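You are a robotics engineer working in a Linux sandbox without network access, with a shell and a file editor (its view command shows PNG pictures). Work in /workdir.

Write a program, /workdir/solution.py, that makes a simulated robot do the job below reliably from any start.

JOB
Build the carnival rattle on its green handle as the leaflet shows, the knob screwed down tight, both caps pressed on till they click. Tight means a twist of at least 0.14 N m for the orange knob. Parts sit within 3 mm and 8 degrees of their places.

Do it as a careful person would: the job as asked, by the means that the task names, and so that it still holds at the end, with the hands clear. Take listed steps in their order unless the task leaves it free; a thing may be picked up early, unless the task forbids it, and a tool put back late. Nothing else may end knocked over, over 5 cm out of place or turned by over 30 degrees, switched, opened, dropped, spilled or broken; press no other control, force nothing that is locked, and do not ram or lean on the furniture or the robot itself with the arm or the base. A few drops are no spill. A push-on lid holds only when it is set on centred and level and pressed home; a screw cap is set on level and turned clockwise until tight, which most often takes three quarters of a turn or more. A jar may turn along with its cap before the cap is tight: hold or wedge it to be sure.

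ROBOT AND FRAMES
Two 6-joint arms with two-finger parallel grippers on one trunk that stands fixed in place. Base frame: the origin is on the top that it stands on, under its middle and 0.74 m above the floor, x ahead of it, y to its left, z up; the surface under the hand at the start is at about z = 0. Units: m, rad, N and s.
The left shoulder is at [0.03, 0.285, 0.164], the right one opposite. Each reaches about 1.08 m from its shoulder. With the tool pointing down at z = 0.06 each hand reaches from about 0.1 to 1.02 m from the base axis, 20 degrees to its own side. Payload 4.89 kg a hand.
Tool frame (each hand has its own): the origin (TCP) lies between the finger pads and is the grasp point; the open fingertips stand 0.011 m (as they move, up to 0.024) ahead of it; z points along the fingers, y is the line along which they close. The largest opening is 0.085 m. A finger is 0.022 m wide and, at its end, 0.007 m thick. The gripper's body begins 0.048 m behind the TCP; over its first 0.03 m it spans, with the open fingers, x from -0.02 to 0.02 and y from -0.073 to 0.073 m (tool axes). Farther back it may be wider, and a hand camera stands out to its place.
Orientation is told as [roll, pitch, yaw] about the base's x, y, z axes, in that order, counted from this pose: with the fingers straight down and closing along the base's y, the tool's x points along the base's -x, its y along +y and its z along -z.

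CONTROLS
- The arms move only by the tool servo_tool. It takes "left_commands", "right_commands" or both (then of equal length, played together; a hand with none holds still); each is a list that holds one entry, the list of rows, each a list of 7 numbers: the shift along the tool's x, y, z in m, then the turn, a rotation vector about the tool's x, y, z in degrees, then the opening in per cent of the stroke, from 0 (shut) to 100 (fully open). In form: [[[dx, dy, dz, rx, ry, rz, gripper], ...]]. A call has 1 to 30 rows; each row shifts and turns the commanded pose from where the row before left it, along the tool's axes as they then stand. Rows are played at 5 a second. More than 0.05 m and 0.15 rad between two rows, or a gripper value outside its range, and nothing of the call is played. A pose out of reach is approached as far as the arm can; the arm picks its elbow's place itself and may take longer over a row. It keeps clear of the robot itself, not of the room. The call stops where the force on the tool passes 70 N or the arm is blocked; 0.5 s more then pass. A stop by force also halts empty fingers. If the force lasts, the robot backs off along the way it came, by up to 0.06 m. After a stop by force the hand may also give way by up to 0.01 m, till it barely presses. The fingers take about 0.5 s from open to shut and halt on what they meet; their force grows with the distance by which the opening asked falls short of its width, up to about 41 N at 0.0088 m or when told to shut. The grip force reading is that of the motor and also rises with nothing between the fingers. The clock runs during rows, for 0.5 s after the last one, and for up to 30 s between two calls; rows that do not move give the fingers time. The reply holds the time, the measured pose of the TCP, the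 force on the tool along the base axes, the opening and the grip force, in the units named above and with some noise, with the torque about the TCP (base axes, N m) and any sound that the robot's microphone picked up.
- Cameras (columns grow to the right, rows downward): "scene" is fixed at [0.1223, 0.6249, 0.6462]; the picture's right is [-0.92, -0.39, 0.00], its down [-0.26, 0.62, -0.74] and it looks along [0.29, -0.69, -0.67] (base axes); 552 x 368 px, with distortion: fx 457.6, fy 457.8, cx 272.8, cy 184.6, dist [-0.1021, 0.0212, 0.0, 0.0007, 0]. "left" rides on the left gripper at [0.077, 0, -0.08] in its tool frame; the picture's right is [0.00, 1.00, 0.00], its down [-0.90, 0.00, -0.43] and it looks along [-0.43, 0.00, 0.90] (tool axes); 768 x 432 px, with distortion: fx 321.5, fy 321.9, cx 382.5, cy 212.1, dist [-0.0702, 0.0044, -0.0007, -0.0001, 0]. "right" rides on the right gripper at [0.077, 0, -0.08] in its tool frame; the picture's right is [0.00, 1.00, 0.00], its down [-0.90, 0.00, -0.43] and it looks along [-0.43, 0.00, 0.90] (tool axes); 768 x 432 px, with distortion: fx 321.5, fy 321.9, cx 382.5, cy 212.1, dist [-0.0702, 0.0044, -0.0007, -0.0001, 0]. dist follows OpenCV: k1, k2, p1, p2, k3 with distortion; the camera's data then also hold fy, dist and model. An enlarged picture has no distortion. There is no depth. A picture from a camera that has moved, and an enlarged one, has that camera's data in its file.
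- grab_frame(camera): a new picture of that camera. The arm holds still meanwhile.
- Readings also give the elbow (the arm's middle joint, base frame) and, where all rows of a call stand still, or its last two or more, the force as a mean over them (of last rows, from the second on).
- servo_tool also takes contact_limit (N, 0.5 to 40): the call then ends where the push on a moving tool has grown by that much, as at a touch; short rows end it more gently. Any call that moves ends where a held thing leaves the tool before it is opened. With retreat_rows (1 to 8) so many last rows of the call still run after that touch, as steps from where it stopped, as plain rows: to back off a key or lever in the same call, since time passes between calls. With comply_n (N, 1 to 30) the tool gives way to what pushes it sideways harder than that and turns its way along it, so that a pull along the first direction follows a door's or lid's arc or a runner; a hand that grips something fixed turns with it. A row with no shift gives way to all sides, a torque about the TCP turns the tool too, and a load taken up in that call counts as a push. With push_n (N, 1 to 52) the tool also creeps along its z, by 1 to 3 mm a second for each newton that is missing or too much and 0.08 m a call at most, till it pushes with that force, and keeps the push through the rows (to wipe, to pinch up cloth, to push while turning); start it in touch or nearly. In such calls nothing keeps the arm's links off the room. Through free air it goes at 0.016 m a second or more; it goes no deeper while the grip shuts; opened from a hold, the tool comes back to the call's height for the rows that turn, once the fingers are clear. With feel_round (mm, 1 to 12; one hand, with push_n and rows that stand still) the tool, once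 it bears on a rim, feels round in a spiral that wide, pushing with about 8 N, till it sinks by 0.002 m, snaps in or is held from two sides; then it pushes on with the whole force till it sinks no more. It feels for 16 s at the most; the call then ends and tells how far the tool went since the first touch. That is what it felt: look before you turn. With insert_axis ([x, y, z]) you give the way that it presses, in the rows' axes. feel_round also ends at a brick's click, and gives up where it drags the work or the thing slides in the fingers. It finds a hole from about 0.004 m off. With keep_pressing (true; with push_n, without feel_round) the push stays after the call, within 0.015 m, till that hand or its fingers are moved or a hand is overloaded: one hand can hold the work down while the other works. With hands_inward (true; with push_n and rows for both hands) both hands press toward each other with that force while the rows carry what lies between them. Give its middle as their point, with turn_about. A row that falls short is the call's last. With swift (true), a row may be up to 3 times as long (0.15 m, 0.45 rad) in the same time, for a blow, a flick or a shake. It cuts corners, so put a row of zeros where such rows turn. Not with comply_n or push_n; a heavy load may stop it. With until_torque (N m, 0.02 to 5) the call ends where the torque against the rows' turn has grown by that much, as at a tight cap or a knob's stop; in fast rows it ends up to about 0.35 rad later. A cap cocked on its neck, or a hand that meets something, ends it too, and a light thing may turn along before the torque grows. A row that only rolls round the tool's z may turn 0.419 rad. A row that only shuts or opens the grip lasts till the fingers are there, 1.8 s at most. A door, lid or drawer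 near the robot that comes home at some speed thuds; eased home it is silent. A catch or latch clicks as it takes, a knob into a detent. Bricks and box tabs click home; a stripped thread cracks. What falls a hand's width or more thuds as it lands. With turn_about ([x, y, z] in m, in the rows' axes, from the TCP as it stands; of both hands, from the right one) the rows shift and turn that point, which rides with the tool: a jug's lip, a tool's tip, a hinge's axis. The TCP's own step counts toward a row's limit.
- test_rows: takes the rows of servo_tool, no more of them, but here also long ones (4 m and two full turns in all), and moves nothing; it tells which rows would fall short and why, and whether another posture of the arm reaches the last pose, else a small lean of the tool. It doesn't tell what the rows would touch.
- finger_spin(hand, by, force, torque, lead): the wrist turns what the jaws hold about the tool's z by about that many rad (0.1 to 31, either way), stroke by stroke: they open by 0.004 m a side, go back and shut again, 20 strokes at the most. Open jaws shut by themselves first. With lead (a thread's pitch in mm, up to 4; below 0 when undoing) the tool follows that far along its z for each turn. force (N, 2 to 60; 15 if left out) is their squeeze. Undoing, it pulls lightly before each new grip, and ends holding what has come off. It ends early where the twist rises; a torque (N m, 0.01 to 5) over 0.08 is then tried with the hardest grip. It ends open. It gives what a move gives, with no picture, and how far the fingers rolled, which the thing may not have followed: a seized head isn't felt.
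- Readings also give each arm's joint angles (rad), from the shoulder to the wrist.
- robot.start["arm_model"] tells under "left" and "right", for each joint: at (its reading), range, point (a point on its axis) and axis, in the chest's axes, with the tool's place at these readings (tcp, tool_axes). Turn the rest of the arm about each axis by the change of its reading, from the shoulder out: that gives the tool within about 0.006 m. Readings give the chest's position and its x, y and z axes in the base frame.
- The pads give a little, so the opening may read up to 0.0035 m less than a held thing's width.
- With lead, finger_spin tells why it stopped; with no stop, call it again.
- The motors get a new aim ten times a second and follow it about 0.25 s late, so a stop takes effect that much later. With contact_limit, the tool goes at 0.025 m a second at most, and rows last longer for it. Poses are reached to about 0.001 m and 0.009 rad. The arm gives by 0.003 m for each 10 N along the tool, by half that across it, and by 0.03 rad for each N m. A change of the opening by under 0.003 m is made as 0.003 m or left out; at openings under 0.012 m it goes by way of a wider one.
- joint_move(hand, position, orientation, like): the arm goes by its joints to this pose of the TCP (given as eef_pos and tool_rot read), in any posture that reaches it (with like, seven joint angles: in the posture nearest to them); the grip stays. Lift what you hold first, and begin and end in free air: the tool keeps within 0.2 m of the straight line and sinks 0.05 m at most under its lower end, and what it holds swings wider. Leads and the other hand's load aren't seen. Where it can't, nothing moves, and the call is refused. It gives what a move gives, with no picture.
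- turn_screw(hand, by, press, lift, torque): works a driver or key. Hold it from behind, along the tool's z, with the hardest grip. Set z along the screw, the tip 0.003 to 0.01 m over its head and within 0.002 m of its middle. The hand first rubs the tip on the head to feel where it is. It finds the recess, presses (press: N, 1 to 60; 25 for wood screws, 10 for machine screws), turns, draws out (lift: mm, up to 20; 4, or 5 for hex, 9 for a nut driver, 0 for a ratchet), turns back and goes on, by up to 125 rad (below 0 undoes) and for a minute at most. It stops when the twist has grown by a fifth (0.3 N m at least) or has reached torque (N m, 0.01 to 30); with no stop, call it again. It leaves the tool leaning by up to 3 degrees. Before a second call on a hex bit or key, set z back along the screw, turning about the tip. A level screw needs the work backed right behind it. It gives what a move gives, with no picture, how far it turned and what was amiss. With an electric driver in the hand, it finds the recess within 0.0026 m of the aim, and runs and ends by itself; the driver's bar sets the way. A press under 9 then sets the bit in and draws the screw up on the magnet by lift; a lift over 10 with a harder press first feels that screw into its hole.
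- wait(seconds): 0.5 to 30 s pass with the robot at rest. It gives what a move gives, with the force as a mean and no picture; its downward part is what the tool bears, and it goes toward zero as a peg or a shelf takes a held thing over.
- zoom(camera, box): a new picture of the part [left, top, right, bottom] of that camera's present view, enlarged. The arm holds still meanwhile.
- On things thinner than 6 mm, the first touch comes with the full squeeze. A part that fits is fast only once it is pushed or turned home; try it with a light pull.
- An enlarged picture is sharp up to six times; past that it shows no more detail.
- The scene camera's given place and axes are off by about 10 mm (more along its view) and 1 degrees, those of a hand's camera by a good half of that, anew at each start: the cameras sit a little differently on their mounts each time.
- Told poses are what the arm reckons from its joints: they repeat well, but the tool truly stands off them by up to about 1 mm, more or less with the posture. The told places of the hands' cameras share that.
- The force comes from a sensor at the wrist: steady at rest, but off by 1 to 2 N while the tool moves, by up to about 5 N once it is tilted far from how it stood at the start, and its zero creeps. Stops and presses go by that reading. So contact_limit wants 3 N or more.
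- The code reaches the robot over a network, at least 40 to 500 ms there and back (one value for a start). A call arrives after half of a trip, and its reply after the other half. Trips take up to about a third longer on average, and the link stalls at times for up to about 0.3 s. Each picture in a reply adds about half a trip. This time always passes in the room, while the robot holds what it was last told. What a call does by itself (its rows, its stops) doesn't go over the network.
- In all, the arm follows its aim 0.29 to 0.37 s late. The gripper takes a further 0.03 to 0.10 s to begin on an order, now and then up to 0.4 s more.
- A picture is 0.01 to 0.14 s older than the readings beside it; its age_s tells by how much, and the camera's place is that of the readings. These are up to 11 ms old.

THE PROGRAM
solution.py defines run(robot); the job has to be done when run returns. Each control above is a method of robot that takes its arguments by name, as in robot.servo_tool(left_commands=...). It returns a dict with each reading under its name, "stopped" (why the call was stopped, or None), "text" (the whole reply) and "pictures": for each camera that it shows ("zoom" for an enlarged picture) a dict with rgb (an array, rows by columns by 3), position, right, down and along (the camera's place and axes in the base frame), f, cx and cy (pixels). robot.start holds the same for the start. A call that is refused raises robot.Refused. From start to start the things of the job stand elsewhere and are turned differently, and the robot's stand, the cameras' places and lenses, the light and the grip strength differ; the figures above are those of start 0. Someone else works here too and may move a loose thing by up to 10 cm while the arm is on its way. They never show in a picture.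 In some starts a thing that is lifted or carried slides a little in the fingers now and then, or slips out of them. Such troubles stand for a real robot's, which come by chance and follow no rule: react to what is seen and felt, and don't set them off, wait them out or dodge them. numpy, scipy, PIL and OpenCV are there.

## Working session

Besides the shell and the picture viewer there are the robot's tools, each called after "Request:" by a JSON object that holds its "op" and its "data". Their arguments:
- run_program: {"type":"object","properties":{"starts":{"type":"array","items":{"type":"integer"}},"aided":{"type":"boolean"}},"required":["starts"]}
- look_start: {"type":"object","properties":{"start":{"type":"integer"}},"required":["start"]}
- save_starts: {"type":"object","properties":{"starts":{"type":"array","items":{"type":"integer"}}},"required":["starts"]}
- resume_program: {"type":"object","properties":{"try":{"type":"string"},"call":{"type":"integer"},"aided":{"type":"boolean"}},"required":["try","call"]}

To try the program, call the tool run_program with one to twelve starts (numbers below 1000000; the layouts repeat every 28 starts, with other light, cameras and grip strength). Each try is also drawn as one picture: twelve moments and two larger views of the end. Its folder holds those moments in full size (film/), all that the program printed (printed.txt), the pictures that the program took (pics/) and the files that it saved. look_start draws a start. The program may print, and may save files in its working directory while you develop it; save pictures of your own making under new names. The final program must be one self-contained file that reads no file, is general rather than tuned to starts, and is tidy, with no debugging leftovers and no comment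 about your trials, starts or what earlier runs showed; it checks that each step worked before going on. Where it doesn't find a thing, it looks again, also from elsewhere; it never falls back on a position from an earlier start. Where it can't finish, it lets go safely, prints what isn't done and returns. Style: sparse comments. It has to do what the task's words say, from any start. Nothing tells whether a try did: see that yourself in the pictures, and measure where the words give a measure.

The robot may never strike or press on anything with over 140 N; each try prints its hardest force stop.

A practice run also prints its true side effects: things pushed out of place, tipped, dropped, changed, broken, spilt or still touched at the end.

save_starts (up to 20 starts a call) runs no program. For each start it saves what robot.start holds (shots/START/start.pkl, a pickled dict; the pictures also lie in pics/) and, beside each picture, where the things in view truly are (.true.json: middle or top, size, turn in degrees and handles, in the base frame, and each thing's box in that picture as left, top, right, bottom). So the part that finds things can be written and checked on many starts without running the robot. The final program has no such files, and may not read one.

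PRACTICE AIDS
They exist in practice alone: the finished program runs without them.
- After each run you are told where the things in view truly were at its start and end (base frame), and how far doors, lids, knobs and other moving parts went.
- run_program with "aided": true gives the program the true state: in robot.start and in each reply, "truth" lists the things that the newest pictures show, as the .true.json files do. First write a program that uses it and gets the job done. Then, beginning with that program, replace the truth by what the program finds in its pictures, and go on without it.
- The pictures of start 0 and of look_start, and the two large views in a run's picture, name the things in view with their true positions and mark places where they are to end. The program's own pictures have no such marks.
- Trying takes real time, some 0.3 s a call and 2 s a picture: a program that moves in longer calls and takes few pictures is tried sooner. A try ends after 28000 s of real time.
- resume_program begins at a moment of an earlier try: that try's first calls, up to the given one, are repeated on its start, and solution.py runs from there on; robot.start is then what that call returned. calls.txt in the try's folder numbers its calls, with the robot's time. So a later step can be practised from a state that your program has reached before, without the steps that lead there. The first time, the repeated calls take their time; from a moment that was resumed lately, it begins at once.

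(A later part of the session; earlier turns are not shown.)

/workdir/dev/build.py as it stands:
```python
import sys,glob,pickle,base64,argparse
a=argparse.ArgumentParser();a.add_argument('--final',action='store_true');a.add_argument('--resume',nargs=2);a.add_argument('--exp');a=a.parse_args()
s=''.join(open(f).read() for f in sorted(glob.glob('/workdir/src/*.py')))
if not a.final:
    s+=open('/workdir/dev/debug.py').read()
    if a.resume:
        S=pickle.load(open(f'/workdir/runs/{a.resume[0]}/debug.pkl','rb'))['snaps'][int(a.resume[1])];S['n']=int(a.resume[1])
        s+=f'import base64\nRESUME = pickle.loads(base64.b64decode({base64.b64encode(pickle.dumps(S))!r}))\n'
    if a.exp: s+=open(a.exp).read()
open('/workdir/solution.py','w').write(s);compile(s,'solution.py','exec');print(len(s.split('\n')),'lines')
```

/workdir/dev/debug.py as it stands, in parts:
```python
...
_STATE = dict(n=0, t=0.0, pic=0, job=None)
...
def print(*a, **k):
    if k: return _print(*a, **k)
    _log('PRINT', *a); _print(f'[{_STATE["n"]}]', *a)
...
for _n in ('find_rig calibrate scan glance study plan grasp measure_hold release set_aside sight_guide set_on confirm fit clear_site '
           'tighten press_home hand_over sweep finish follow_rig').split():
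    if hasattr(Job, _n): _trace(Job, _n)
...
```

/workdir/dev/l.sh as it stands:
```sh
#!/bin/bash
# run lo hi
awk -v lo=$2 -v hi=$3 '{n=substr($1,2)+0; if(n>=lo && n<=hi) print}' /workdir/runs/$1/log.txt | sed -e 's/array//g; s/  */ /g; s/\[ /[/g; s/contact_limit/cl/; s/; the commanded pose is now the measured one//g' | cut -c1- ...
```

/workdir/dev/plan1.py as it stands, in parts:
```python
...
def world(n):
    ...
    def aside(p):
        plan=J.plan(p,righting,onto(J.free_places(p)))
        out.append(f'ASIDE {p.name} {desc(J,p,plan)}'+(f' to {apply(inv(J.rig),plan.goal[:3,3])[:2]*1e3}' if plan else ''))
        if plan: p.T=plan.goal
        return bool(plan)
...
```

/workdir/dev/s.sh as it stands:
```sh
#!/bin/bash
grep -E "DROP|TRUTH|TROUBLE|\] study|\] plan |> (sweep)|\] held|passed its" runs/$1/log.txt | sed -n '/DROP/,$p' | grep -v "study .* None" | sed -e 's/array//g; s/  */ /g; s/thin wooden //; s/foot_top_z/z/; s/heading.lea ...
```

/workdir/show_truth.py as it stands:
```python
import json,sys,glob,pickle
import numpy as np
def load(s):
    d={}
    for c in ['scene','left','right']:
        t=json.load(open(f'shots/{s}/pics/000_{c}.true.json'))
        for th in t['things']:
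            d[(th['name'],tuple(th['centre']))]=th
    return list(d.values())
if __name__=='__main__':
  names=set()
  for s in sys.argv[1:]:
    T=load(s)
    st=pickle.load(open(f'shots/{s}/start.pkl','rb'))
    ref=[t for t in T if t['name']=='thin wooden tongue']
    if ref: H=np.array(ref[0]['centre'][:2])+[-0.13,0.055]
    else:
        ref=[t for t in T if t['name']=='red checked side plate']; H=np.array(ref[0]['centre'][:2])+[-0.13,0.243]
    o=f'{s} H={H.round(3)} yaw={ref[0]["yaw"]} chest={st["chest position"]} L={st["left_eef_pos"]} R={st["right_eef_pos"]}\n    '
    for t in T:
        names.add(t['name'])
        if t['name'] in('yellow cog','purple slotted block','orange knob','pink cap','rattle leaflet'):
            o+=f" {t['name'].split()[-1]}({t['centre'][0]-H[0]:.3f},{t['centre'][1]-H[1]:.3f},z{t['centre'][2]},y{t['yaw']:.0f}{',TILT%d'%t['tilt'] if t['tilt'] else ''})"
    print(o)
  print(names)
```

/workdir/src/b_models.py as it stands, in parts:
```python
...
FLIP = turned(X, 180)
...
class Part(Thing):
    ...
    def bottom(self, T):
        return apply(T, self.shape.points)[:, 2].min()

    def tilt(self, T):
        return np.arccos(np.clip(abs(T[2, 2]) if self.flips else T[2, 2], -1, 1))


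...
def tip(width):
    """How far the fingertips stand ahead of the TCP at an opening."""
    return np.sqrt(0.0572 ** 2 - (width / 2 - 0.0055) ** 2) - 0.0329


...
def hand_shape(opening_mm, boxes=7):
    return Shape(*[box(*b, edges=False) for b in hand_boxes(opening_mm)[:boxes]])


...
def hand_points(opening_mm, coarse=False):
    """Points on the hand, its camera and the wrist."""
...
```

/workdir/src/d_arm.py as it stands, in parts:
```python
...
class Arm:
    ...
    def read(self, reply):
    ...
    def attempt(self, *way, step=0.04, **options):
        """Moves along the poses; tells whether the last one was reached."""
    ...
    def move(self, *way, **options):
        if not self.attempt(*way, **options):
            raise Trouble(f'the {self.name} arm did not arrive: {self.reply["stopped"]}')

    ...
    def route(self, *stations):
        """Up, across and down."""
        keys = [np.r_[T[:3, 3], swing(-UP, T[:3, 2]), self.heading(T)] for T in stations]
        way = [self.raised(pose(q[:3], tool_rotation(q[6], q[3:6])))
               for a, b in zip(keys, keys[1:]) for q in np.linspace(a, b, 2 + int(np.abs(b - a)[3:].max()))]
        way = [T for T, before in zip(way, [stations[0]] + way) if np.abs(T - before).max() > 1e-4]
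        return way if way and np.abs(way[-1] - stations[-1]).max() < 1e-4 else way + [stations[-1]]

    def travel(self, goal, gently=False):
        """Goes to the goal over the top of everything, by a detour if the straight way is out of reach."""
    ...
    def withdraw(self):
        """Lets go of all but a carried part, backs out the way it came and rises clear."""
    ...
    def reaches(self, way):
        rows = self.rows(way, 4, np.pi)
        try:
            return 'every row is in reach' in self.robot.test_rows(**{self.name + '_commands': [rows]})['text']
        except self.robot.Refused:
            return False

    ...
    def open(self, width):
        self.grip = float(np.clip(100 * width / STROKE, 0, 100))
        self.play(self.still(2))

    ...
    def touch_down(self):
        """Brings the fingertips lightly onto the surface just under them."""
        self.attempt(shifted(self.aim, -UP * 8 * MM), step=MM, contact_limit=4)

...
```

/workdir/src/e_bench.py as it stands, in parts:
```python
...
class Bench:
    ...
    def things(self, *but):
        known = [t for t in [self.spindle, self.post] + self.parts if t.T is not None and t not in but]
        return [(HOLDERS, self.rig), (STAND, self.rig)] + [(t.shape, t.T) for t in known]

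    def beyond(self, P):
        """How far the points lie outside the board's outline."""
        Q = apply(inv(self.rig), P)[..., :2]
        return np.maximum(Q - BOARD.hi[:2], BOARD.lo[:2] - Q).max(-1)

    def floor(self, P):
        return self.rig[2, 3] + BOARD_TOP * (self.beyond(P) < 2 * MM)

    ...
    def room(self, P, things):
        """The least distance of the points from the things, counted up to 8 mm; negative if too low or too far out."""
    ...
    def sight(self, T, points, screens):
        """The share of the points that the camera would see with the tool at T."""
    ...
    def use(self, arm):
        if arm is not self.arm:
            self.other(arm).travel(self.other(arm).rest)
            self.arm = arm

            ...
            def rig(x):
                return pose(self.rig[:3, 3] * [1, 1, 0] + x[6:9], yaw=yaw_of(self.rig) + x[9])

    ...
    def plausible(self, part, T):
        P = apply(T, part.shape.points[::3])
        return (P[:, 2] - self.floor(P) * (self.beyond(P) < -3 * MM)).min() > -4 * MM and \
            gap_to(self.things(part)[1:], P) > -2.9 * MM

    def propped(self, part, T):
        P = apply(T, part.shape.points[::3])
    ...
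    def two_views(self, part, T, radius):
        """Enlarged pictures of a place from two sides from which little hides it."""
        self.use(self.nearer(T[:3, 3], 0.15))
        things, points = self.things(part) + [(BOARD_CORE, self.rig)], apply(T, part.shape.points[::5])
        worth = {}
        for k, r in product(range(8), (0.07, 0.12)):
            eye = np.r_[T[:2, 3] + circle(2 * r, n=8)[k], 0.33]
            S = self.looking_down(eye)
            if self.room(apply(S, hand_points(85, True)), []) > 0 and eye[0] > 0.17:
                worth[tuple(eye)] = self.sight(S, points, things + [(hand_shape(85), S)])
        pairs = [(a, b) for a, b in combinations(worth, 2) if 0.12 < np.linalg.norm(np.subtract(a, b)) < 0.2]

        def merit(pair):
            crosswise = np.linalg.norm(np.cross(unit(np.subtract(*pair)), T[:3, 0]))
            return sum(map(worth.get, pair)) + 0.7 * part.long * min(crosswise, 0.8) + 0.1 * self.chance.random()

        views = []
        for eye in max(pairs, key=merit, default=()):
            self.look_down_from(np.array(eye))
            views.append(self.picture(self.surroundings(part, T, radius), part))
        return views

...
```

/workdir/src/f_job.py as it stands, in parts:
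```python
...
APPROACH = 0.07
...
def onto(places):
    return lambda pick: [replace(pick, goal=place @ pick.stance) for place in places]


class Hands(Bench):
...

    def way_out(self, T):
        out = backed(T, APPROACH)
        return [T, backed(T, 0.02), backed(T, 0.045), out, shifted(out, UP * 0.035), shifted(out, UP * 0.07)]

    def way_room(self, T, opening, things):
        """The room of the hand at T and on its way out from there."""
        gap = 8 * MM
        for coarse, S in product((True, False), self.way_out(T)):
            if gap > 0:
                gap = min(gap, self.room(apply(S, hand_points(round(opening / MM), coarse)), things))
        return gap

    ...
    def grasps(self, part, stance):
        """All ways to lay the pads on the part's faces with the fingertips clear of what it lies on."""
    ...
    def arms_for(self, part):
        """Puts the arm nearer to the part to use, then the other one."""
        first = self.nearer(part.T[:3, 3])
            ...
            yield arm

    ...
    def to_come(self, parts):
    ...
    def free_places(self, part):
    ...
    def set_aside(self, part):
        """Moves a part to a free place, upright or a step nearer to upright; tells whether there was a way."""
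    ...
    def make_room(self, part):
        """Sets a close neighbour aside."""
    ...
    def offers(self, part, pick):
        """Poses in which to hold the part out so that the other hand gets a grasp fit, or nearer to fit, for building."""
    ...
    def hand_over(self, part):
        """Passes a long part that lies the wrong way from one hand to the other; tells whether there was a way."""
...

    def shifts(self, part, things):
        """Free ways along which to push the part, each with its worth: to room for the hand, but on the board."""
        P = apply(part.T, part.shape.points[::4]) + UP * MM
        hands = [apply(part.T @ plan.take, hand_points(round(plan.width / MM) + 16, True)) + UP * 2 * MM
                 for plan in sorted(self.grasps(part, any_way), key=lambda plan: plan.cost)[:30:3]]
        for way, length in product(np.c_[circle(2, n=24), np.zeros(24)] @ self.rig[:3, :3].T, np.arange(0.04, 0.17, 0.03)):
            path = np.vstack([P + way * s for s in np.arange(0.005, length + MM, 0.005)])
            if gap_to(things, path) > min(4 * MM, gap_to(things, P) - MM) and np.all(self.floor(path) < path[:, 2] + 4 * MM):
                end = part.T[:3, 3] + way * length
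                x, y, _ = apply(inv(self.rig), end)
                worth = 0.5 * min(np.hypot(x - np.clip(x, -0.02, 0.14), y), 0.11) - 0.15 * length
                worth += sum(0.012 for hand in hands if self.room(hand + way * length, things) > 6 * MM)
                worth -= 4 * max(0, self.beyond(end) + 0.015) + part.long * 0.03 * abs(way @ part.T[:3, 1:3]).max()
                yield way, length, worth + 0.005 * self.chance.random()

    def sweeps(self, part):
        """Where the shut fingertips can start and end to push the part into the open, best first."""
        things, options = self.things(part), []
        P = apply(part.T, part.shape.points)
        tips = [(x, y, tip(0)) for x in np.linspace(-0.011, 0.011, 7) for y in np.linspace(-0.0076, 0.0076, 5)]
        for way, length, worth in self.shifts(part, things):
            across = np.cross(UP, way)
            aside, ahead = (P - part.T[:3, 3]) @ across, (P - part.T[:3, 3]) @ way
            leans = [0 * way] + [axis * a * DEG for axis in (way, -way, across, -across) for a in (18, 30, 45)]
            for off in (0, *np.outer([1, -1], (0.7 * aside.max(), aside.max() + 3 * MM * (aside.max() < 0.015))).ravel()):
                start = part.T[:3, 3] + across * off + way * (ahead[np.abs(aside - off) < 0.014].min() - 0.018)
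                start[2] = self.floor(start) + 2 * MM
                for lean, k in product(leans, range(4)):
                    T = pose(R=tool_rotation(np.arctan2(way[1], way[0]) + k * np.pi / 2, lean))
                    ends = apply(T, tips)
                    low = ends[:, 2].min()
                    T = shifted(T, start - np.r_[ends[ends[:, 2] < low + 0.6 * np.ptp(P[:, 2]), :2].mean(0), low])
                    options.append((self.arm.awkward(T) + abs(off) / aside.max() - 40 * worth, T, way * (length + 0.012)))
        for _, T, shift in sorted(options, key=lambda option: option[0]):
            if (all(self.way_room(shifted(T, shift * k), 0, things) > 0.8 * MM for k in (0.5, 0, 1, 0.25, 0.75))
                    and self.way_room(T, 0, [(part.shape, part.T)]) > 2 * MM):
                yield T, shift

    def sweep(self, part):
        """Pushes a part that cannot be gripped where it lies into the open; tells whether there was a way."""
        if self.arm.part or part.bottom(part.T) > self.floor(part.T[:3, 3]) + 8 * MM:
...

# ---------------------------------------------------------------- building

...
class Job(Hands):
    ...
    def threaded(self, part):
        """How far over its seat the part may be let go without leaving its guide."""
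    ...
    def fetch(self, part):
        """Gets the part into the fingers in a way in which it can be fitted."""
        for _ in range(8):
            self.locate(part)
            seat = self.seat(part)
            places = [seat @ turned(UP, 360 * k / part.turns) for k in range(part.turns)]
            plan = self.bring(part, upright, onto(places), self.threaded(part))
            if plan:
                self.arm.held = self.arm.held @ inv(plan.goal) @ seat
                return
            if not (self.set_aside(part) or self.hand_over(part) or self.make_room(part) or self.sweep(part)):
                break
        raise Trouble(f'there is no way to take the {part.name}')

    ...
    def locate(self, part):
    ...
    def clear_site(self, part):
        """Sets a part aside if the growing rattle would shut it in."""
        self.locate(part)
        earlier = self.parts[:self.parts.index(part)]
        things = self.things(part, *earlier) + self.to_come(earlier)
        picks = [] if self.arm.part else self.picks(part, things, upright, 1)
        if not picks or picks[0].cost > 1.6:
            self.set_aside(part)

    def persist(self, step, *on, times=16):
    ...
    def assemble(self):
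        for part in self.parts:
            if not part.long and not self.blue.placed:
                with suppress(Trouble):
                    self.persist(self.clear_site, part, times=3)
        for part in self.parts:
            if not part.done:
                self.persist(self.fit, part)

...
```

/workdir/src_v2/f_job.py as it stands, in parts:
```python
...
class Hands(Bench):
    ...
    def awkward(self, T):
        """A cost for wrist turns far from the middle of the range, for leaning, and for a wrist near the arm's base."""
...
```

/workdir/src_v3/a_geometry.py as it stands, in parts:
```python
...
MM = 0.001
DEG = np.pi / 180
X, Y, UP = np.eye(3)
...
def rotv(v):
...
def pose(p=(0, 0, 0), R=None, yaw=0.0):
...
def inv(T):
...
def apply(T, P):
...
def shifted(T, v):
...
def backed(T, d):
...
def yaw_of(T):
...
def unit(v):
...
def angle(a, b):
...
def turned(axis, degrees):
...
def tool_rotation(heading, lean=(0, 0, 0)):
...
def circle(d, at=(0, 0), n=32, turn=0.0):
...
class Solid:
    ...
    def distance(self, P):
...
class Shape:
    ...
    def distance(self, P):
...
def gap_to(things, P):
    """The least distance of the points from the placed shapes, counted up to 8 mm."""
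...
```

```bash
cd /workdir && dev/l.sh 028_start34 222 233 140 | sed -e 's/ M \[[^]]*\]//' | grep -v ">>"; dev/s.sh 028_start31 120 | grep -v "TRUTH pink\|held" | head -16; dev/l.sh 028_start31 85 1500 | grep -c test_rows; dev/l.sh 028_start31 100 103 330; dev/l.sh 028_start28 77 80 140 | sed -e 's/ M \[[^]]*\]//'
```

```text
[222 374s] servo l 30 {'cl': 8} p [310.5 139.6 320.1] r [20.2 -36.4 -120.5] F [-1.2 1.7 -0.1] w 0.024 
[223 377s] servo l 12 {'cl': 8} p [299.9 86.5 314.5] r [29.8 -35.7 -135.3] F [-1.1 1.5 0.1] w 0.024 
[224 380s] servo l 10 {'cl': 6} p [299.8 56. 284.2] r [30.2 -35.4 -135.5] F [-1.8 1.8 -0.2] w 0.024 
[225 381s] servo l 4 p [300.2 55.7 284. ] r [30.1 -35.4 -135.1] F [-1.3 1.7 0. ] w 0.024 
[226 384s] servo l 10 {'cl': 6} p [299.9 37.7 265.9] r [30.1 -35.4 -135.1] F [-1.5 1.7 0.5] w 0.024 
[227 386s] servo l 2 p [300. 36.6 266. ] r [30. -35.5 -134.9] F [-0.6 2.2 0.4] w 0.006 
[228 387s] servo r 2 p [252.1 -52.5 321.6] r [-44.9 0.1 -179.9] F [0. 0.3 -1.2] w 0.0455 
[229 388s] servo r 5 p [251.9 -66.9 336.1] r [-44.9 0.1 -179.9] F [-0.4 -0.1 -1.7] w 0.0455 
[230 390s] servo r 4 p [252.4 -101.4 371.3] r [-44.9 0.1 -179.9] F [0.1 0.4 -1.8] w 0.0455 
[231 396s] servo r 25 p [422.5 -679.6 378.8] r [0.2 0.3 0.3] F [0. 0. 0.2] w 0.0455 
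[232 396s] plan left cost 1.29 heading/lean [(0, 45)] tilt 45 bite 1000.0 open -6
[233 399s] servo l 19 p [258.7 22.2 280.3] r [-39.4 -23.6 -26.2] F [-1.6 1.2 -0.2] w 0.0 stopped in row 14 (left hand): 
[233 399s] TROUBLE the checked plate slipped out of the fingers
[233 399s] PRINT Trying again: the checked plate slipped out of the fingers
[233 399s] > fit:checked plate
[72 156s] DROP blue plate [ 87.54 -35.17 207.66]
[73 158s] TROUBLE the blue plate slipped out of the fingers
[76 163s] TRUTH blue side plate [ 53.99 -96.18 20.76] {'yaw': -92.0, 'tilt': 0, 'z': [0.0, 0.042]}
[89 172s] study blue plate (([ 53.53, -96.05, 3.24]), ([ 0.2, 0.1, -1.7]), 0)
[95 190s] >> sweep:blue plate
[108 224s] TRUTH blue side plate [ 93.99 -95.28 20.76] {'yaw': -90.0, 'tilt': 0, 'z': [0.0, 0.042]}
[113 229s] study blue plate (([ 93.3 , -95.03, 3.19]), ([ 0.2, 0.1, -0.4]), 0)
[118 244s] >> sweep:blue plate
[133 284s] TRUTH blue side plate [133.99 -95.39 20.76] {'yaw': -90.0, 'tilt': 0, 'z': [0.0, 0.042]}
[138 288s] study blue plate (([133.72, -94.51, 3.33]), ([ 0.2, -0.2, -0.1]), 0)
[143 303s] >> sweep:blue plate
[156 338s] TRUTH blue side plate [203.99 -94.56 20.76] {'yaw': -90.0, 'tilt': 0, 'z': [0.0, 0.042]}
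[161 343s] study blue plate (([204.07, -93.79, 3.08]), ([ 0.3, 0. , -0. ]), 0)
[166 357s] >> sweep:blue plate
[179 390s] TRUTH blue side plate [244.99 -94.66 20.76] {'yaw': -90.0, 'tilt': 0, 'z': [0.0, 0.042]}
[184 396s] study blue plate (([244.22, -94.72, 3.1 ]), ([ 0.2, -0. , -0.3]), 0)
1035
[100 210s] servo r 15 {'cl': 6} p [193.1 29.7 27.9] r [0.4 0.2 0.3] F [-0.5 0.1 0. ] M [0.01 -0.06 -0.01] w 0.0 
[101 212s] servo r 9 {'cl': 4} p [193. 29.4 24.2] r [0.3 0.2 0.3] F [-0.2 0.1 0.4] M [0. -0.02 0. ] w 0.0 stopped in row 6 (right hand): the force on the tool changed by as much as was asked; the commanded pose now lies on the row's line, as far along as the tool got stopped in row 6 (right hand): the force on the tool changed b
[102 215s] servo r 15 {'cl': 4} p [191.9 -22.6 24.8] r [0.1 -0.2 -0.1] F [-0.5 0.3 -0.2] M [-0.05 -0.07 -0.01] w 0.0 
[103 217s] servo r 2 p [192. -19.2 26.7] r [0.1 -0.2 -0.1] F [-0.4 0. -0.5] M [0. -0.06 -0.01] w 0.0 
[77 150s] servo r 10 {'cl': 6} p [293. -90.8 40.4] r [0. -0.1 -176.9] F [-0.2 -0.2 0.6] w 0.046 
[78 151s] servo r 2 p [292.9 -90.8 40.4] r [0. -0.1 -176.9] F [-0.1 -0.3 1. ] w 0.0359 
[79 153s] servo r 5 p [293.3 -90.5 60.5] r [0. -0.1 -176.9] F [-0.1 0.4 -0.2] w 0.0359 
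[80 154s] servo r 4 p [293.2 -90.5 108.9] r [0. 0. -176.9] F [-0.1 0.2 -0.5] w 0.0 stopped in row 4 (right hand): the 
[80 154s] TROUBLE the cog slipped out of the fingers
[80 154s] PRINT Trying again: the cog slipped out of the fingers
```

```bash
cd /workdir && cat > dev/e_drag.py <<'EOF'

def experiment(robot):
    J = Job(robot); p = J.cog; J.use(J.left); arm = J.arm
    def tell(tag):
        r = robot.grab_frame(camera='scene'); t = r['truth']['things'] if isinstance(r['truth'], dict) else r['truth']
        print(tag, [(x['name'][:10], (apply(inv(J.rig), x.get('centre', x.get('middle'))) * 1e3).round().tolist(), x.get('tilt')) for x in t if any(k in x['name'] for k in ('cog', 'knob', 'cap', 'work board'))])
    tips = [(x, y, tip(0)) for x in np.linspace(-0.011, 0.011, 7) for y in np.linspace(-0.0076, 0.0076, 5)]
    def drag(p, way, lean, k, depth, length=0.04):
        way = J.rig[:3, :3] @ way
        T = pose(R=tool_rotation(np.arctan2(way[1], way[0]) + k * np.pi / 2, np.cross(UP, way) * lean * DEG))
        ends = apply(T, tips); low = ends[:, 2].min()
        top = np.r_[p.T[:2, 3], apply(p.T, p.shape.points)[:, 2].max() + 2 * MM]
        T = shifted(T, top - np.r_[ends[ends[:, 2] < low + MM, :2].mean(0), low])
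        print('room', J.way_room(T, 0, J.things(p)), J.way_room(shifted(T, way * length), 0, J.things(p)), T[:3, 2], T[:3, 0])
        if J.way_room(T, 0, J.things(p)) < 0: return
        arm.grip = 0.0; arm.travel(backed(T, APPROACH), gently=True)
        arm.move(shifted(T, UP * 2 * MM), step=5 * MM, contact_limit=6); arm.touch_down()
        arm.attempt(shifted(arm.T, -UP * depth)); f = arm.force
        for _ in range(2):
            arm.attempt(shifted(arm.aim, way * length / 2), step=4 * MM); print('F', f, arm.force, arm.T[2, 3])
        arm.attempt(shifted(arm.T, UP * 5 * MM)); arm.exit = backed(arm.aim, APPROACH)[:3, 3]; arm.withdraw()
        tell(p.name)
    tell('start')
    for q, way, lean in ((J.cog, unit(np.array([0.2, 1, 0])), 50), (J.knob, Y, 30), (J.caps[0], X, 0), (J.caps[1], -Y * 0 + -X, 45)):
        for k in (0, 2, 1):
            T0 = q.T
            n = _STATE['n']
            try: drag(q, way, lean, k, 1.2 * MM, 0.03)
            except Trouble as e: print(e); arm.withdraw()
            if _STATE['n'] > n: q.T = shifted(q.T, J.rig[:3, :3] @ way * 0.03); break
EOF
python3 dev/build.py --resume 028_start37 108 --exp dev/e_drag.py; dev/l.sh 028_start37 106 109 120
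```

```text
1876 lines
[106 225s] servo l 5 p [343.2 138.4 59. ] r [0. 14.4 -45.3] F [-0.1 0.2 -0.4] M [-0.04 -0.01 -0.01] w 0.036 
[107 227s] servo l 4 p [351.9 129.8 107.6] r [0. 14.4 -45.3] F [-0.4 0.1 -0.4] M [-0.04 -0.05 -0.02] w 0.036 
[108 228s] servo l 4 p [352. 129.9 209.8] r [0.1 14.3 -45.3] F [-0.2 0.1 -0.4] M [-0.02 -0.02 -0.02] w 0.036 
[108 228s] >> plan:cog
[109 235s] servo l 16 p [419. 680.2 379.6] r [-0.2 0.2 0.3] F [-0.6 -0.1 0.2] M [0.03 -0.11 -0.01] w 0.036 
[109 235s] >> set_aside:cog
[109 235s] >>> plan:cog
```

Request:
{"op": "resume_program", "data": {"try": "028_start37", "call": 108, "aided": true}}

```text
start 37: the program ran to its end; ended at 305 s after 37 calls; force stops 0; side effects: none; picture: runs/029_start37/film.png
truly, at the start (base frame, m): blue side plate middle [0.418, 0.172, 0.04], turned -90.0 degrees; yellow cog middle [0.268, -0.022, 0.023], turned -46.0 degrees; purple slotted block middle [0.331, 0.243, 0.023], turned 159.0 degrees; thin wooden tongue middle [0.418, -0.02, 0.026], turned -90.0 degrees; red checked side plate middle [0.418, -0.208, 0.022], turned -90.0 degrees; white washer middle [0.348, -0.155, 0.021], turned -90.0 degrees; orange knob middle [0.339, -0.015, 0.02], turned 139.0 degrees; pink cap middle [0.365, -0.124, 0.017], turned 166.0 degrees; pink cap middle [0.393, -0.035, 0.017], turned -147.0 degrees; rattle leaflet middle [0.616, -0.093, 0.133], turned -90.0 degrees; rattle work board middle [0.343, -0.02, 0.05], turned -90.0 degrees; rattle handle middle [0.288, 0.035, 0.082], turned -90.0 degrees
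truly, at the end (base frame, m): blue side plate middle [0.288, -0.023, 0.117], turned -90.0 degrees; purple slotted block middle [0.331, 0.243, 0.023], turned 158.0 degrees; thin wooden tongue middle [0.418, -0.02, 0.026], turned -90.0 degrees; red checked side plate middle [0.418, -0.208, 0.022], turned -90.0 degrees; white washer middle [0.348, -0.155, 0.021], turned -90.0 degrees; orange knob middle [0.356, 0.145, 0.02], turned 92.0 degrees; pink cap middle [0.365, -0.095, 0.017], turned 166.0 degrees; pink cap middle [0.394, -0.06, 0.017], turned -147.0 degrees; rattle handle middle [0.288, 0.035, 0.082], turned -90.0 degrees; rattle work board middle [0.343, -0.02, 0.05], turned -90.0 degrees; rattle leaflet middle [0.616, -0.093, 0.133], turned -90.0 degrees; folded teal t-shirt middle [0.313, -0.555, 0.031], turned -89.0 degrees; folded teal t-shirt middle [0.323, -0.551, 0.01], turned -91.0 degrees; teal painting t-shirt middle [0.57, -0.514, 0.036], its own corners (two of the hem, then the upper outer ends) [[0.649, -0.51, 0.005], [0.577, -0.518, 0.005], [0.521, -0.416, 0.005], [0.625, -0.591, 0.005]], the middle of its top edge [0.486, -0.491, 0.009], 20% lying open; red tape gun middle [0.187, -0.786, 0.029], turned 10.0 degrees; shirt basket middle [0.573, -0.505, 0.045], turned 90.0 degrees
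[109] start [('orange kno', [-110.0, 49.0, 20.0], 0), ('pink cap', [159.0, 77.0, 17.0], 0), ('pink cap', [70.0, 105.0, 17.0], 0), ('rattle wor', [55.0, 55.0, 50.0], 0)]
[109] room -1.0 -1.0 [-0.75  0.15 -0.64] [-0.63  0.12  0.77]
[109] room -1.0 -1.0 [-0.75  0.15 -0.64] [ 0.63 -0.12 -0.77]
[109] room -0.0008313229688583614 -1.0 [-0.75  0.15 -0.64] [-0.19 -0.98  0.  ]
[109] room 0.008 0.008 [-0.5  -0.   -0.87] [-0.87 -0.    0.5 ]
[115] F [0.2 1.1 3.8] [-1.7  0.4  3.8] 0.0549
[116] F [0.2 1.1 3.8] [-1.2  0.9 10. ] 0.0569
[121] knob [('orange kno', [-110.0, 69.0, 20.0], 0), ('pink cap', [159.0, 77.0, 17.0], 0), ('pink cap', [70.0, 105.0, 17.0], 0), ('rattle wor', [55.0, 55.0, 50.0], 0)]
[121] room 0.008 0.0069274560115546654 [ 0.  0. -1.] [-0.  1.  0.]
[127] F [-0.6  0.5  3.4] [-0.3  2.1  3.7] 0.0465
[128] F [-0.6  0.5  3.4] [-0.5  2.2  4.2] 0.0463
[133] first cap [('orange kno', [-110.0, 69.0, 20.0], 0), ('pink cap', [159.0, 77.0, 17.0], 0), ('pink cap', [95.0, 106.0, 17.0], 0), ('rattle wor', [55.0, 55.0, 50.0], 0)]
[133] room -0.007285052788940469 -0.0012614268480809739 [ 0.   -0.71 -0.71] [ 0.   -0.71  0.71]
[133] room -0.007285052788940455 -0.0012614268480809323 [ 0.   -0.71 -0.71] [-0.    0.71 -0.71]
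[133] room 0.0010666666666666667 0.0010666666666666667 [ 0.   -0.71 -0.71] [1. 0. 0.]
[139] F [0.4 1.4 6.2] [ 1.4 -1.2  6.4] 0.042
[140] F [0.4 1.4 6.2] [ 1.1 -1.1  5.9] 0.0421
[145] second cap [('orange kno', [-110.0, 69.0, 20.0], 0), ('pink cap', [130.0, 77.0, 17.0], 0), ('pink cap', [95.0, 106.0, 17.0], 0), ('rattle wor', [55.0, 55.0, 50.0], 0)]
[145] end 305 s, cpu 0
```

```bash
cd /workdir && python3 - <<'EOF'
import sys;sys.path.insert(0,'.')
from show_truth import load
import numpy as np
out=[]
for n in range(28):
    try: T=load(n)
    except Exception: continue
    L=[t for t in T if t['name']=='rattle leaflet'];ref=[t for t in T if t['name']=='red checked side plate']
    if L and ref:
        H=np.array(ref[0]['centre'][:2])+[-0.13,0.243];c=L[0]['centre']
        out.append((round((H[1]-c[1])*1e3),round((c[0]-H[0])*1e3),L[0]['yaw']))
        last=L[0]
print(out);print(last)
EOF
python3 -c "
import cv2
im=cv2.imread('/workdir/runs/029_start37/film.png');print(im.shape)"; ls runs/029_start37/film | head -20
```

```text
[(-24, 311, -92.0), (14, 316, -93.0), (-35, 329, -93.0), (41, 315, -86.0), (-20, 312, -92.0), (-27, 328, -85.0), (144, 321, -83.0), (150, 323, -87.0), (80, 347, -90.0), (128, 328, -90.0), (111, 340, -89.0), (-40, 316, -95.0), (-24, 311, -91.0), (19, 328, -89.0), (44, 322, -83.0), (10, 322, -85.0), (24, 336, -93.0), (120, 328, -88.0), (69, 340, -89.0), (-35, 332, -89.0), (-14, 326, -87.0), (106, 339, -89.0), (65, 313, -94.0), (-26, 338, -92.0), (-29, 321, -84.0), (51, 316, -87.0), (51, 336, -89.0), (47, 325, -84.0)]
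{'name': 'rattle leaflet', 'centre': [0.613, -0.012, 0.133], 'size': [0.42, 0.193, 0.265], 'yaw': -84.0, 'tilt': 0, 'foot_top_z': [0.0, 0.265], 'box': [470, 27, 786, 297]}
(1000, 1280, 3)
00_0s.png
01_21s.png
02_42s.png
03_63s.png
04_82s.png
05_118s.png
06_132s.png
07_168s.png
08_207s.png
09_241s.png
10_278s.png
11_305s.png
```

```bash
cd /workdir && python3 - <<'EOF'
import cv2,numpy as np,pickle
ims=[cv2.imread(f'/workdir/runs/029_start37/film/{f}.png') for f in ('09_241s','10_278s','11_305s')]
print(ims[0].shape);cv2.imwrite('/tmp/m.png',np.hstack([cv2.resize(i,(600,int(600*i.shape[0]/i.shape[1]))) for i in ims]))
S=pickle.load(open('shots/0/start.pkl','rb'));m=S['arm_model']['left']
np.set_printoptions(precision=3,suppress=True)
for k in m: print(k,np.array(m[k]).round(3).tolist())
EOF
```

```text
(400, 640, 3)
at [0.218, 0.049, 0.0, 1.57, 1.62, 1.57, 0.218]
range [[-2.967, 2.967], [-1.658, 1.955], [0.0, 0.0], [0.035, 2.862], [-1.152, 4.765], [-2.967, 2.967], [-3.054, 3.054]]
point [[0.06, 0.42, 0.0], [0.03, 0.285, 0.0], [0.03, 0.285, 0.0], [0.079, 0.409, 0.424], [0.461, 0.324, 0.406], [0.433, 0.2, 0.406], [0.531, 0.178, 0.306]]
axis [[0.0, 0.0, -1.0], [0.216, 0.976, 0.0], [0.0, 0.0, 0.0], [0.216, 0.976, 0.0], [-0.216, -0.976, 0.0], [0.976, -0.216, 0.001], [-0.001, 0.001, 1.0]]Traceback (most recent call last):
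  File "<stdin>", line 6, in <module>
numpy._core._exceptions._UFuncOutputCastingError: Cannot cast ufunc 'multiply' output from dtype('float64') to dtype('bool') with casting rule 'same_kind'
```

View /tmp/m.png

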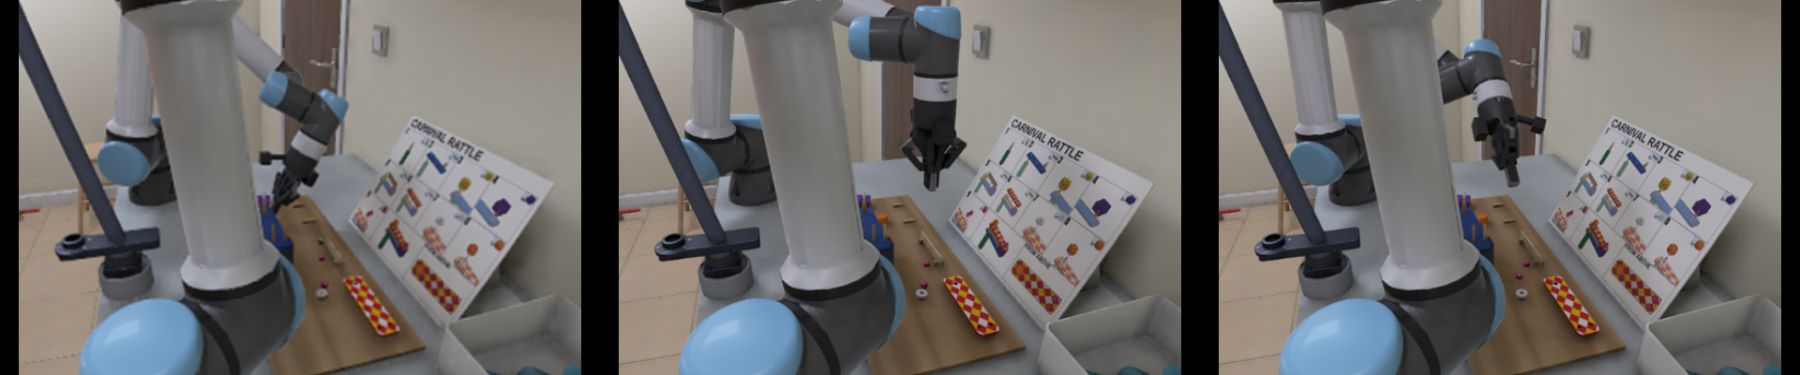

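```bash
cd /workdir && cp -r src src_v4_sweep && python3 - <<'EOF'
import sys; sys.path.insert(0,'dev'); from sub import sub
s=open('src/f_job.py').read()
a=s.index("    def shifts(self, part, things):");b=s.index("# ---------------------------------------------------------------- building")
s=s[:a]+'''    def shifts(self, part, things):
        """Free ways along which to draw the part, each with its cost: to room for the hand, not off the board."""
        P = apply(part.T, part.shape.points[::4]) + UP * MM
        hands = [apply(part.T @ plan.take, hand_points(round(plan.width / MM) + 16, True)) + UP * 2 * MM
                 for plan in sorted(self.grasps(part, any_way), key=lambda plan: plan.cost)[:30:3]]
        on_board, margin = self.beyond(part.T[:3, 3]) < 0, min(4 * MM, gap_to(things, P) - 1.5 * MM)
        for way in np.c_[circle(2, n=24), np.zeros(24)] @ self.rig[:3, :3].T:
            for length in (0.025, 0.045, 0.07, 0.1, 0.13, 0.16):
                path = np.vstack([P + way * s for s in np.arange(0.005, length + MM, 0.005)])
                if gap_to(things, path) < margin or np.any(self.floor(path) > path[:, 2] + 4 * MM):
                    break
                end = part.T[:3, 3] + way * length
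                x, y, _ = apply(inv(self.rig), end)
                cost = 6 * length - 20 * min(np.hypot(x - np.clip(x, -0.02, 0.14), y), 0.11)
                cost -= sum(0.5 for hand in hands if self.room(hand + way * length, things) > 6 * MM)
                yield way * length, cost + 160 * on_board * max(0, self.beyond(end) + 0.015) + 0.2 * self.chance.random()

    def bearings(self, part, things):
        """Poses in which the shut fingertips stand just over the part, each with its cost and the spot under them."""
        tips = [(x, y, tip(0)) for x in np.linspace(-0.011, 0.011, 7) for y in np.linspace(-0.0076, 0.0076, 5)]
        spots = [0 * X] + ([part.T[:3, 0] * x for x in (-0.045, 0.045)] if part.long else
                           [np.r_[spot, 0] for spot in circle(0.9 * part.radius, n=4, turn=yaw_of(self.rig))])
        rises = np.outer(np.arange(0.05, -0.03, -MM), UP)
        for spot, lean, k, j in product(spots, (0, 15, 25, 32, 38, 44), range(8), range(4)):
            bearing = yaw_of(self.rig) + k * np.pi / 4
            T = pose(R=tool_rotation(bearing + j * np.pi / 2, rotv(UP * bearing) @ Y * lean * DEG))
            ends = apply(T, tips)
            T = shifted(T, part.T[:3, 3] + spot - ends[ends[:, 2] < ends[:, 2].min() + MM].mean(0))
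            near = part.shape.distance(apply(inv(part.T), apply(T, tips) + rises[:, None])).min(1) < 3 * MM
            if near.any() and (lean or k < 2):
                T = shifted(T, rises[np.argmax(near)])
                if self.way_room(T, 0, things + [(part.shape, part.T)], True) > MM:
                    yield T, self.arm.awkward(T) + 20 * np.linalg.norm(spot), spot

    def drags(self, part):
        """Where to bear on the part and how far to draw it, best first."""
        things = self.things(part)
        bearings = sorted(self.bearings(part, things), key=lambda b: b[1])
        options = [(cost + more + 30 * (np.linalg.norm(spot) - spot @ unit(shift)) * part.long, T, shift)
                   for shift, more in self.shifts(part, things) for T, cost, spot in bearings[::1 + len(bearings) // 50]]
        for _, T, shift in sorted(options, key=lambda option: option[0]):
            way = [shifted(T, shift * k - UP * 2 * MM) for k in (1, 0.5, 0, 0.25, 0.75)]
            if all(self.way_room(S, 0, things, coarse) > MM for coarse in (True, False) for S in way):
                yield T, shift

    def drag(self, part):
        """Draws a part that cannot be gripped where it lies into the open; tells whether there was a way."""
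        for arm in [] if self.arm.part or part.T[2, 3] > 0.06 else self.arms_for(part):
            for T, shift in islice(self.drags(part), 25):
                if arm.reaches(arm.route(arm.aim, backed(T, APPROACH)) + [T, shifted(T, shift)]):
                    arm.grip = 0.0
                    arm.travel(backed(T, APPROACH), gently=True)
                    arm.exit = arm.aim[:3, 3]
                    arm.move(T, step=5 * MM, contact_limit=6)
                    arm.touch_down()
                    arm.attempt(shifted(arm.T, -UP * 1.3 * MM))
                    arm.attempt(shifted(arm.aim, shift), step=4 * MM, contact_limit=12)
                    part.fell, part.T = shifted(part.T, (arm.T - T)[:3, 3] * [1, 1, 0]), None
                    arm.attempt(shifted(arm.T, UP * 3 * MM))
                    arm.exit = backed(arm.aim, APPROACH)[:3, 3]
                    arm.withdraw()
                    return True
        return False

    def loosen(self, part):
        """Does one thing toward a good grasp of the part; tells whether there was anything to do."""
        return self.set_aside(part) or self.hand_over(part) or self.make_room(part) or self.drag(part)


'''+s[b:]
open('src/f_job.py','w').write(s)
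sub('src/f_job.py',
('''    def way_out(self, T):
        out = backed(T, APPROACH)
        return [T, backed(T, 0.02), backed(T, 0.045), out, shifted(out, UP * 0.035), shifted(out, UP * 0.07)]

    def way_room(self, T, opening, things):
        """The room of the hand at T and on its way out from there."""
        gap = 8 * MM
        for coarse, S in product((True, False), self.way_out(T)):
''','''    def way_room(self, T, opening, things, roughly=False):
        """The room of the hand at T and on its way out from there."""
        gap, out = 8 * MM, backed(T, APPROACH)
        way = [T, backed(T, 0.02), backed(T, 0.045), out, shifted(out, UP * 0.035), shifted(out, UP * 0.07)]
        for coarse, S in product((True, roughly)[:2 - roughly], way):
'''.replace("(True, roughly)[:2 - roughly]","[True] if roughly else [True, False]")),
("self.way_room(S, 0, things, coarse) > MM for coarse in (True, False)","self.way_room(S, 0, things, roughly) > MM for roughly in (True, False)"),
("if not (self.set_aside(part) or self.hand_over(part) or self.make_room(part) or self.sweep(part)):","if not self.loosen(part):"),
('''        """Sets a part aside if the growing rattle would shut it in."""
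        self.locate(part)
        earlier = self.parts[:self.parts.index(part)]
        things = self.things(part, *earlier) + self.to_come(earlier)
        picks = [] if self.arm.part else self.picks(part, things, upright, 1)
        if not picks or picks[0].cost > 1.6:
            self.set_aside(part)
''','''        """Moves a part away if the growing rattle would shut it in."""
        earlier = self.parts[:self.parts.index(part)]
        for _ in range(6):
            self.locate(part)
            things = self.things(part, *earlier) + self.to_come(earlier)
            picks = [] if self.arm.part else self.picks(part, things, upright, 1)
            if picks:
                return picks[0].cost > 1.6 and self.set_aside(part)
            if not self.loosen(part):
                return
'''),
("self.persist(self.clear_site, part, times=3)","self.persist(self.clear_site, part, times=5)"))
sub('src/e_bench.py',
('''        P = apply(T, part.shape.points[::3])
        return (P[:, 2] - self.floor(P) * (self.beyond(P) < -3 * MM)).min() > -4 * MM and \\
            gap_to(self.things(part)[1:], P) > -2.9 * MM
''','''        P = apply(T, part.shape.points[::3])
        taken = any(np.linalg.norm((p.T - T)[:3, 3]) < 6 * MM for p in self.parts if p is not part and p.T is not None)
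        sunk = (P[:, 2] - self.floor(P) * (self.beyond(P) < -3 * MM)).min() < -4 * MM
        return not (taken or sunk) and gap_to(self.things(part)[1:], P) > -2.9 * MM
'''),
("for k, r in product(range(8), (0.07, 0.12)):","for k, r in product(range(8), (0.07, 0.12, 0.17)):"),
("            return sum(map(worth.get, pair)) + 0.7","            return sum(map(worth.get, pair)) + 0.7"),
("self.sight(S, points, things + [(hand_shape(85), S)])","self.sight(S, points, things + [(hand_shape(85), S)]) - 0.15 * (r > 0.15)"))
sub('dev/debug.py',("hand_over sweep finish","hand_over drag finish"))
sub('dev/s.sh',("(sweep)","(drag)"))
EOF
cat > dev/t8.py <<'EOF'
exec(open('/workdir/dev/t3.py').read().split("if __name__=='__main__':\n    J=prep")[0])
def chain(J,p,label):
    t=time.time();out=label
    for _ in range(6):
        seat=J.seat(p);pl=J.plan(p,upright,onto([seat@turned(UP,360*k/p.turns) for k in range(p.turns)]),J.threaded(p))
        if pl: out+=' FIT';break
        pl=J.plan(p,righting,onto(J.free_places(p)))
        if pl: out+=f' aside(c{pl.cost:.0f} l{angle((p.T@pl.take)[:3,2],-UP)/DEG:.0f} t{p.tilt(pl.goal)/DEG:.0f})';break
        pl=p.long and J.plan(p,any_way,lambda k:J.offers(p,k))
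        if pl: out+=f' over(c{pl.cost:.0f})';break
        for arm in J.arms_for(p):
            s=next(J.drags(p),None)
            if s: break
        if not s: out+=' STUCK';break
        p.T=shifted(p.T,s[1]*.85);out+=f' drag{angle(s[0][:3,2],-UP)/DEG:.0f}>{(apply(inv(J.rig),p.T[:3,3])[:2]*1e3).round().astype(int)}'
    print(out,f'{time.time()-t:.0f}s',flush=True)
def setup(n,k):
    J=world(n)
    for p in J.parts[:k]: p.T=J.seat(p); p.placed=True
    for q in J.parts[k+1:]:
        if q.home is None: q.T=None
    return J,J.parts[k]
def lay(J,p,S,x,y,a):
    p.T=J.rig@shifted(pose((x*MM,y*MM,0),yaw=a*DEG)@S,UP*(.011-p.bottom(S)))
if __name__=='__main__':
  if sys.argv[1]=='a':
    for k,x,y,a in [(1,44,8,132),(1,64,0,0),(1,84,-8,10),(2,60,0,30),(6,39,0,0),(6,89,-10,0),(7,31,0,0),(7,64,-5,0),(7,97,10,0),(7,139,0,0),(7,118,31,0),(7,0,-31,0),(5,60,0,0)]:
        J,p=setup(9,k);lay(J,p,pose(),x,y,a);chain(J,p,f'{p.name} {x,y}')
  else:
    for x,y,a in [(78.4,23.3,81),(84,40,23),(75.5,36,0),(104,38,8),(100,-35.5,0)]:
        J,p=setup(9,3);lay(J,p,p.sides[0],x,y,a);chain(J,p,f'tongue {x,y,a}')
    J,p=setup(9,3);lay(J,p,pose(),40,32,0);chain(J,p,'tongue edge')
    J,p=setup(3,0);lay(J,p,pose(),54,-96,-2);p.T[2,3]-=.011;chain(J,p,'blue off')
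    J,p=setup(9,4);lay(J,p,FLIP,60,-48,0);chain(J,p,'checked')
EOF
(timeout 570 python3 dev/t8.py a > /tmp/a.txt 2>&1 &  timeout 570 python3 dev/t8.py b > /tmp/b.txt 2>&1; wait; cat /tmp/a.txt /tmp/b.txt)
```

```text
cog (44, 8) drag38>[59 65] FIT 13s
cog (64, 0) aside(c5 l45 t7) 7s
cog (84, -8) STUCK 12s
block (60, 0) drag44>[ 60 -38] aside(c3 l45 t7) 12s
knob (39, 0) STUCK 19s
knob (89, -10) STUCK 22s
first cap (31, 0) STUCK 26s
first cap (64, -5) drag38>[ 74 -42] FIT 29s
first cap (97, 10) STUCK 23s
first cap (139, 0) STUCK 21s
first cap (118, 31) STUCK 25s
first cap (0, -31) STUCK 28s
washer (60, 0) drag38>[45 57] drag32>[-91  57] FIT 14s
tongue (78.4, 23.3, 81) drag15>[ 56 105] over(c4) 3s
tongue (84, 40, 23) drag25>[94 77] over(c3) 3s
tongue (75.5, 36, 0) drag25>[15 96] over(c4) 4s
tongue (104, 38, 8) drag25>[ 8 93] over(c4) 3s
tongue (100, -35.5, 0) drag44>[236 -35] over(c3) 3s
tongue edge drag25>[40 92] aside(c4 l45 t0) 19s
blue off drag0>[  59 -117] FIT 3s
checked drag25>[196 -48] over(c5) 5s
```

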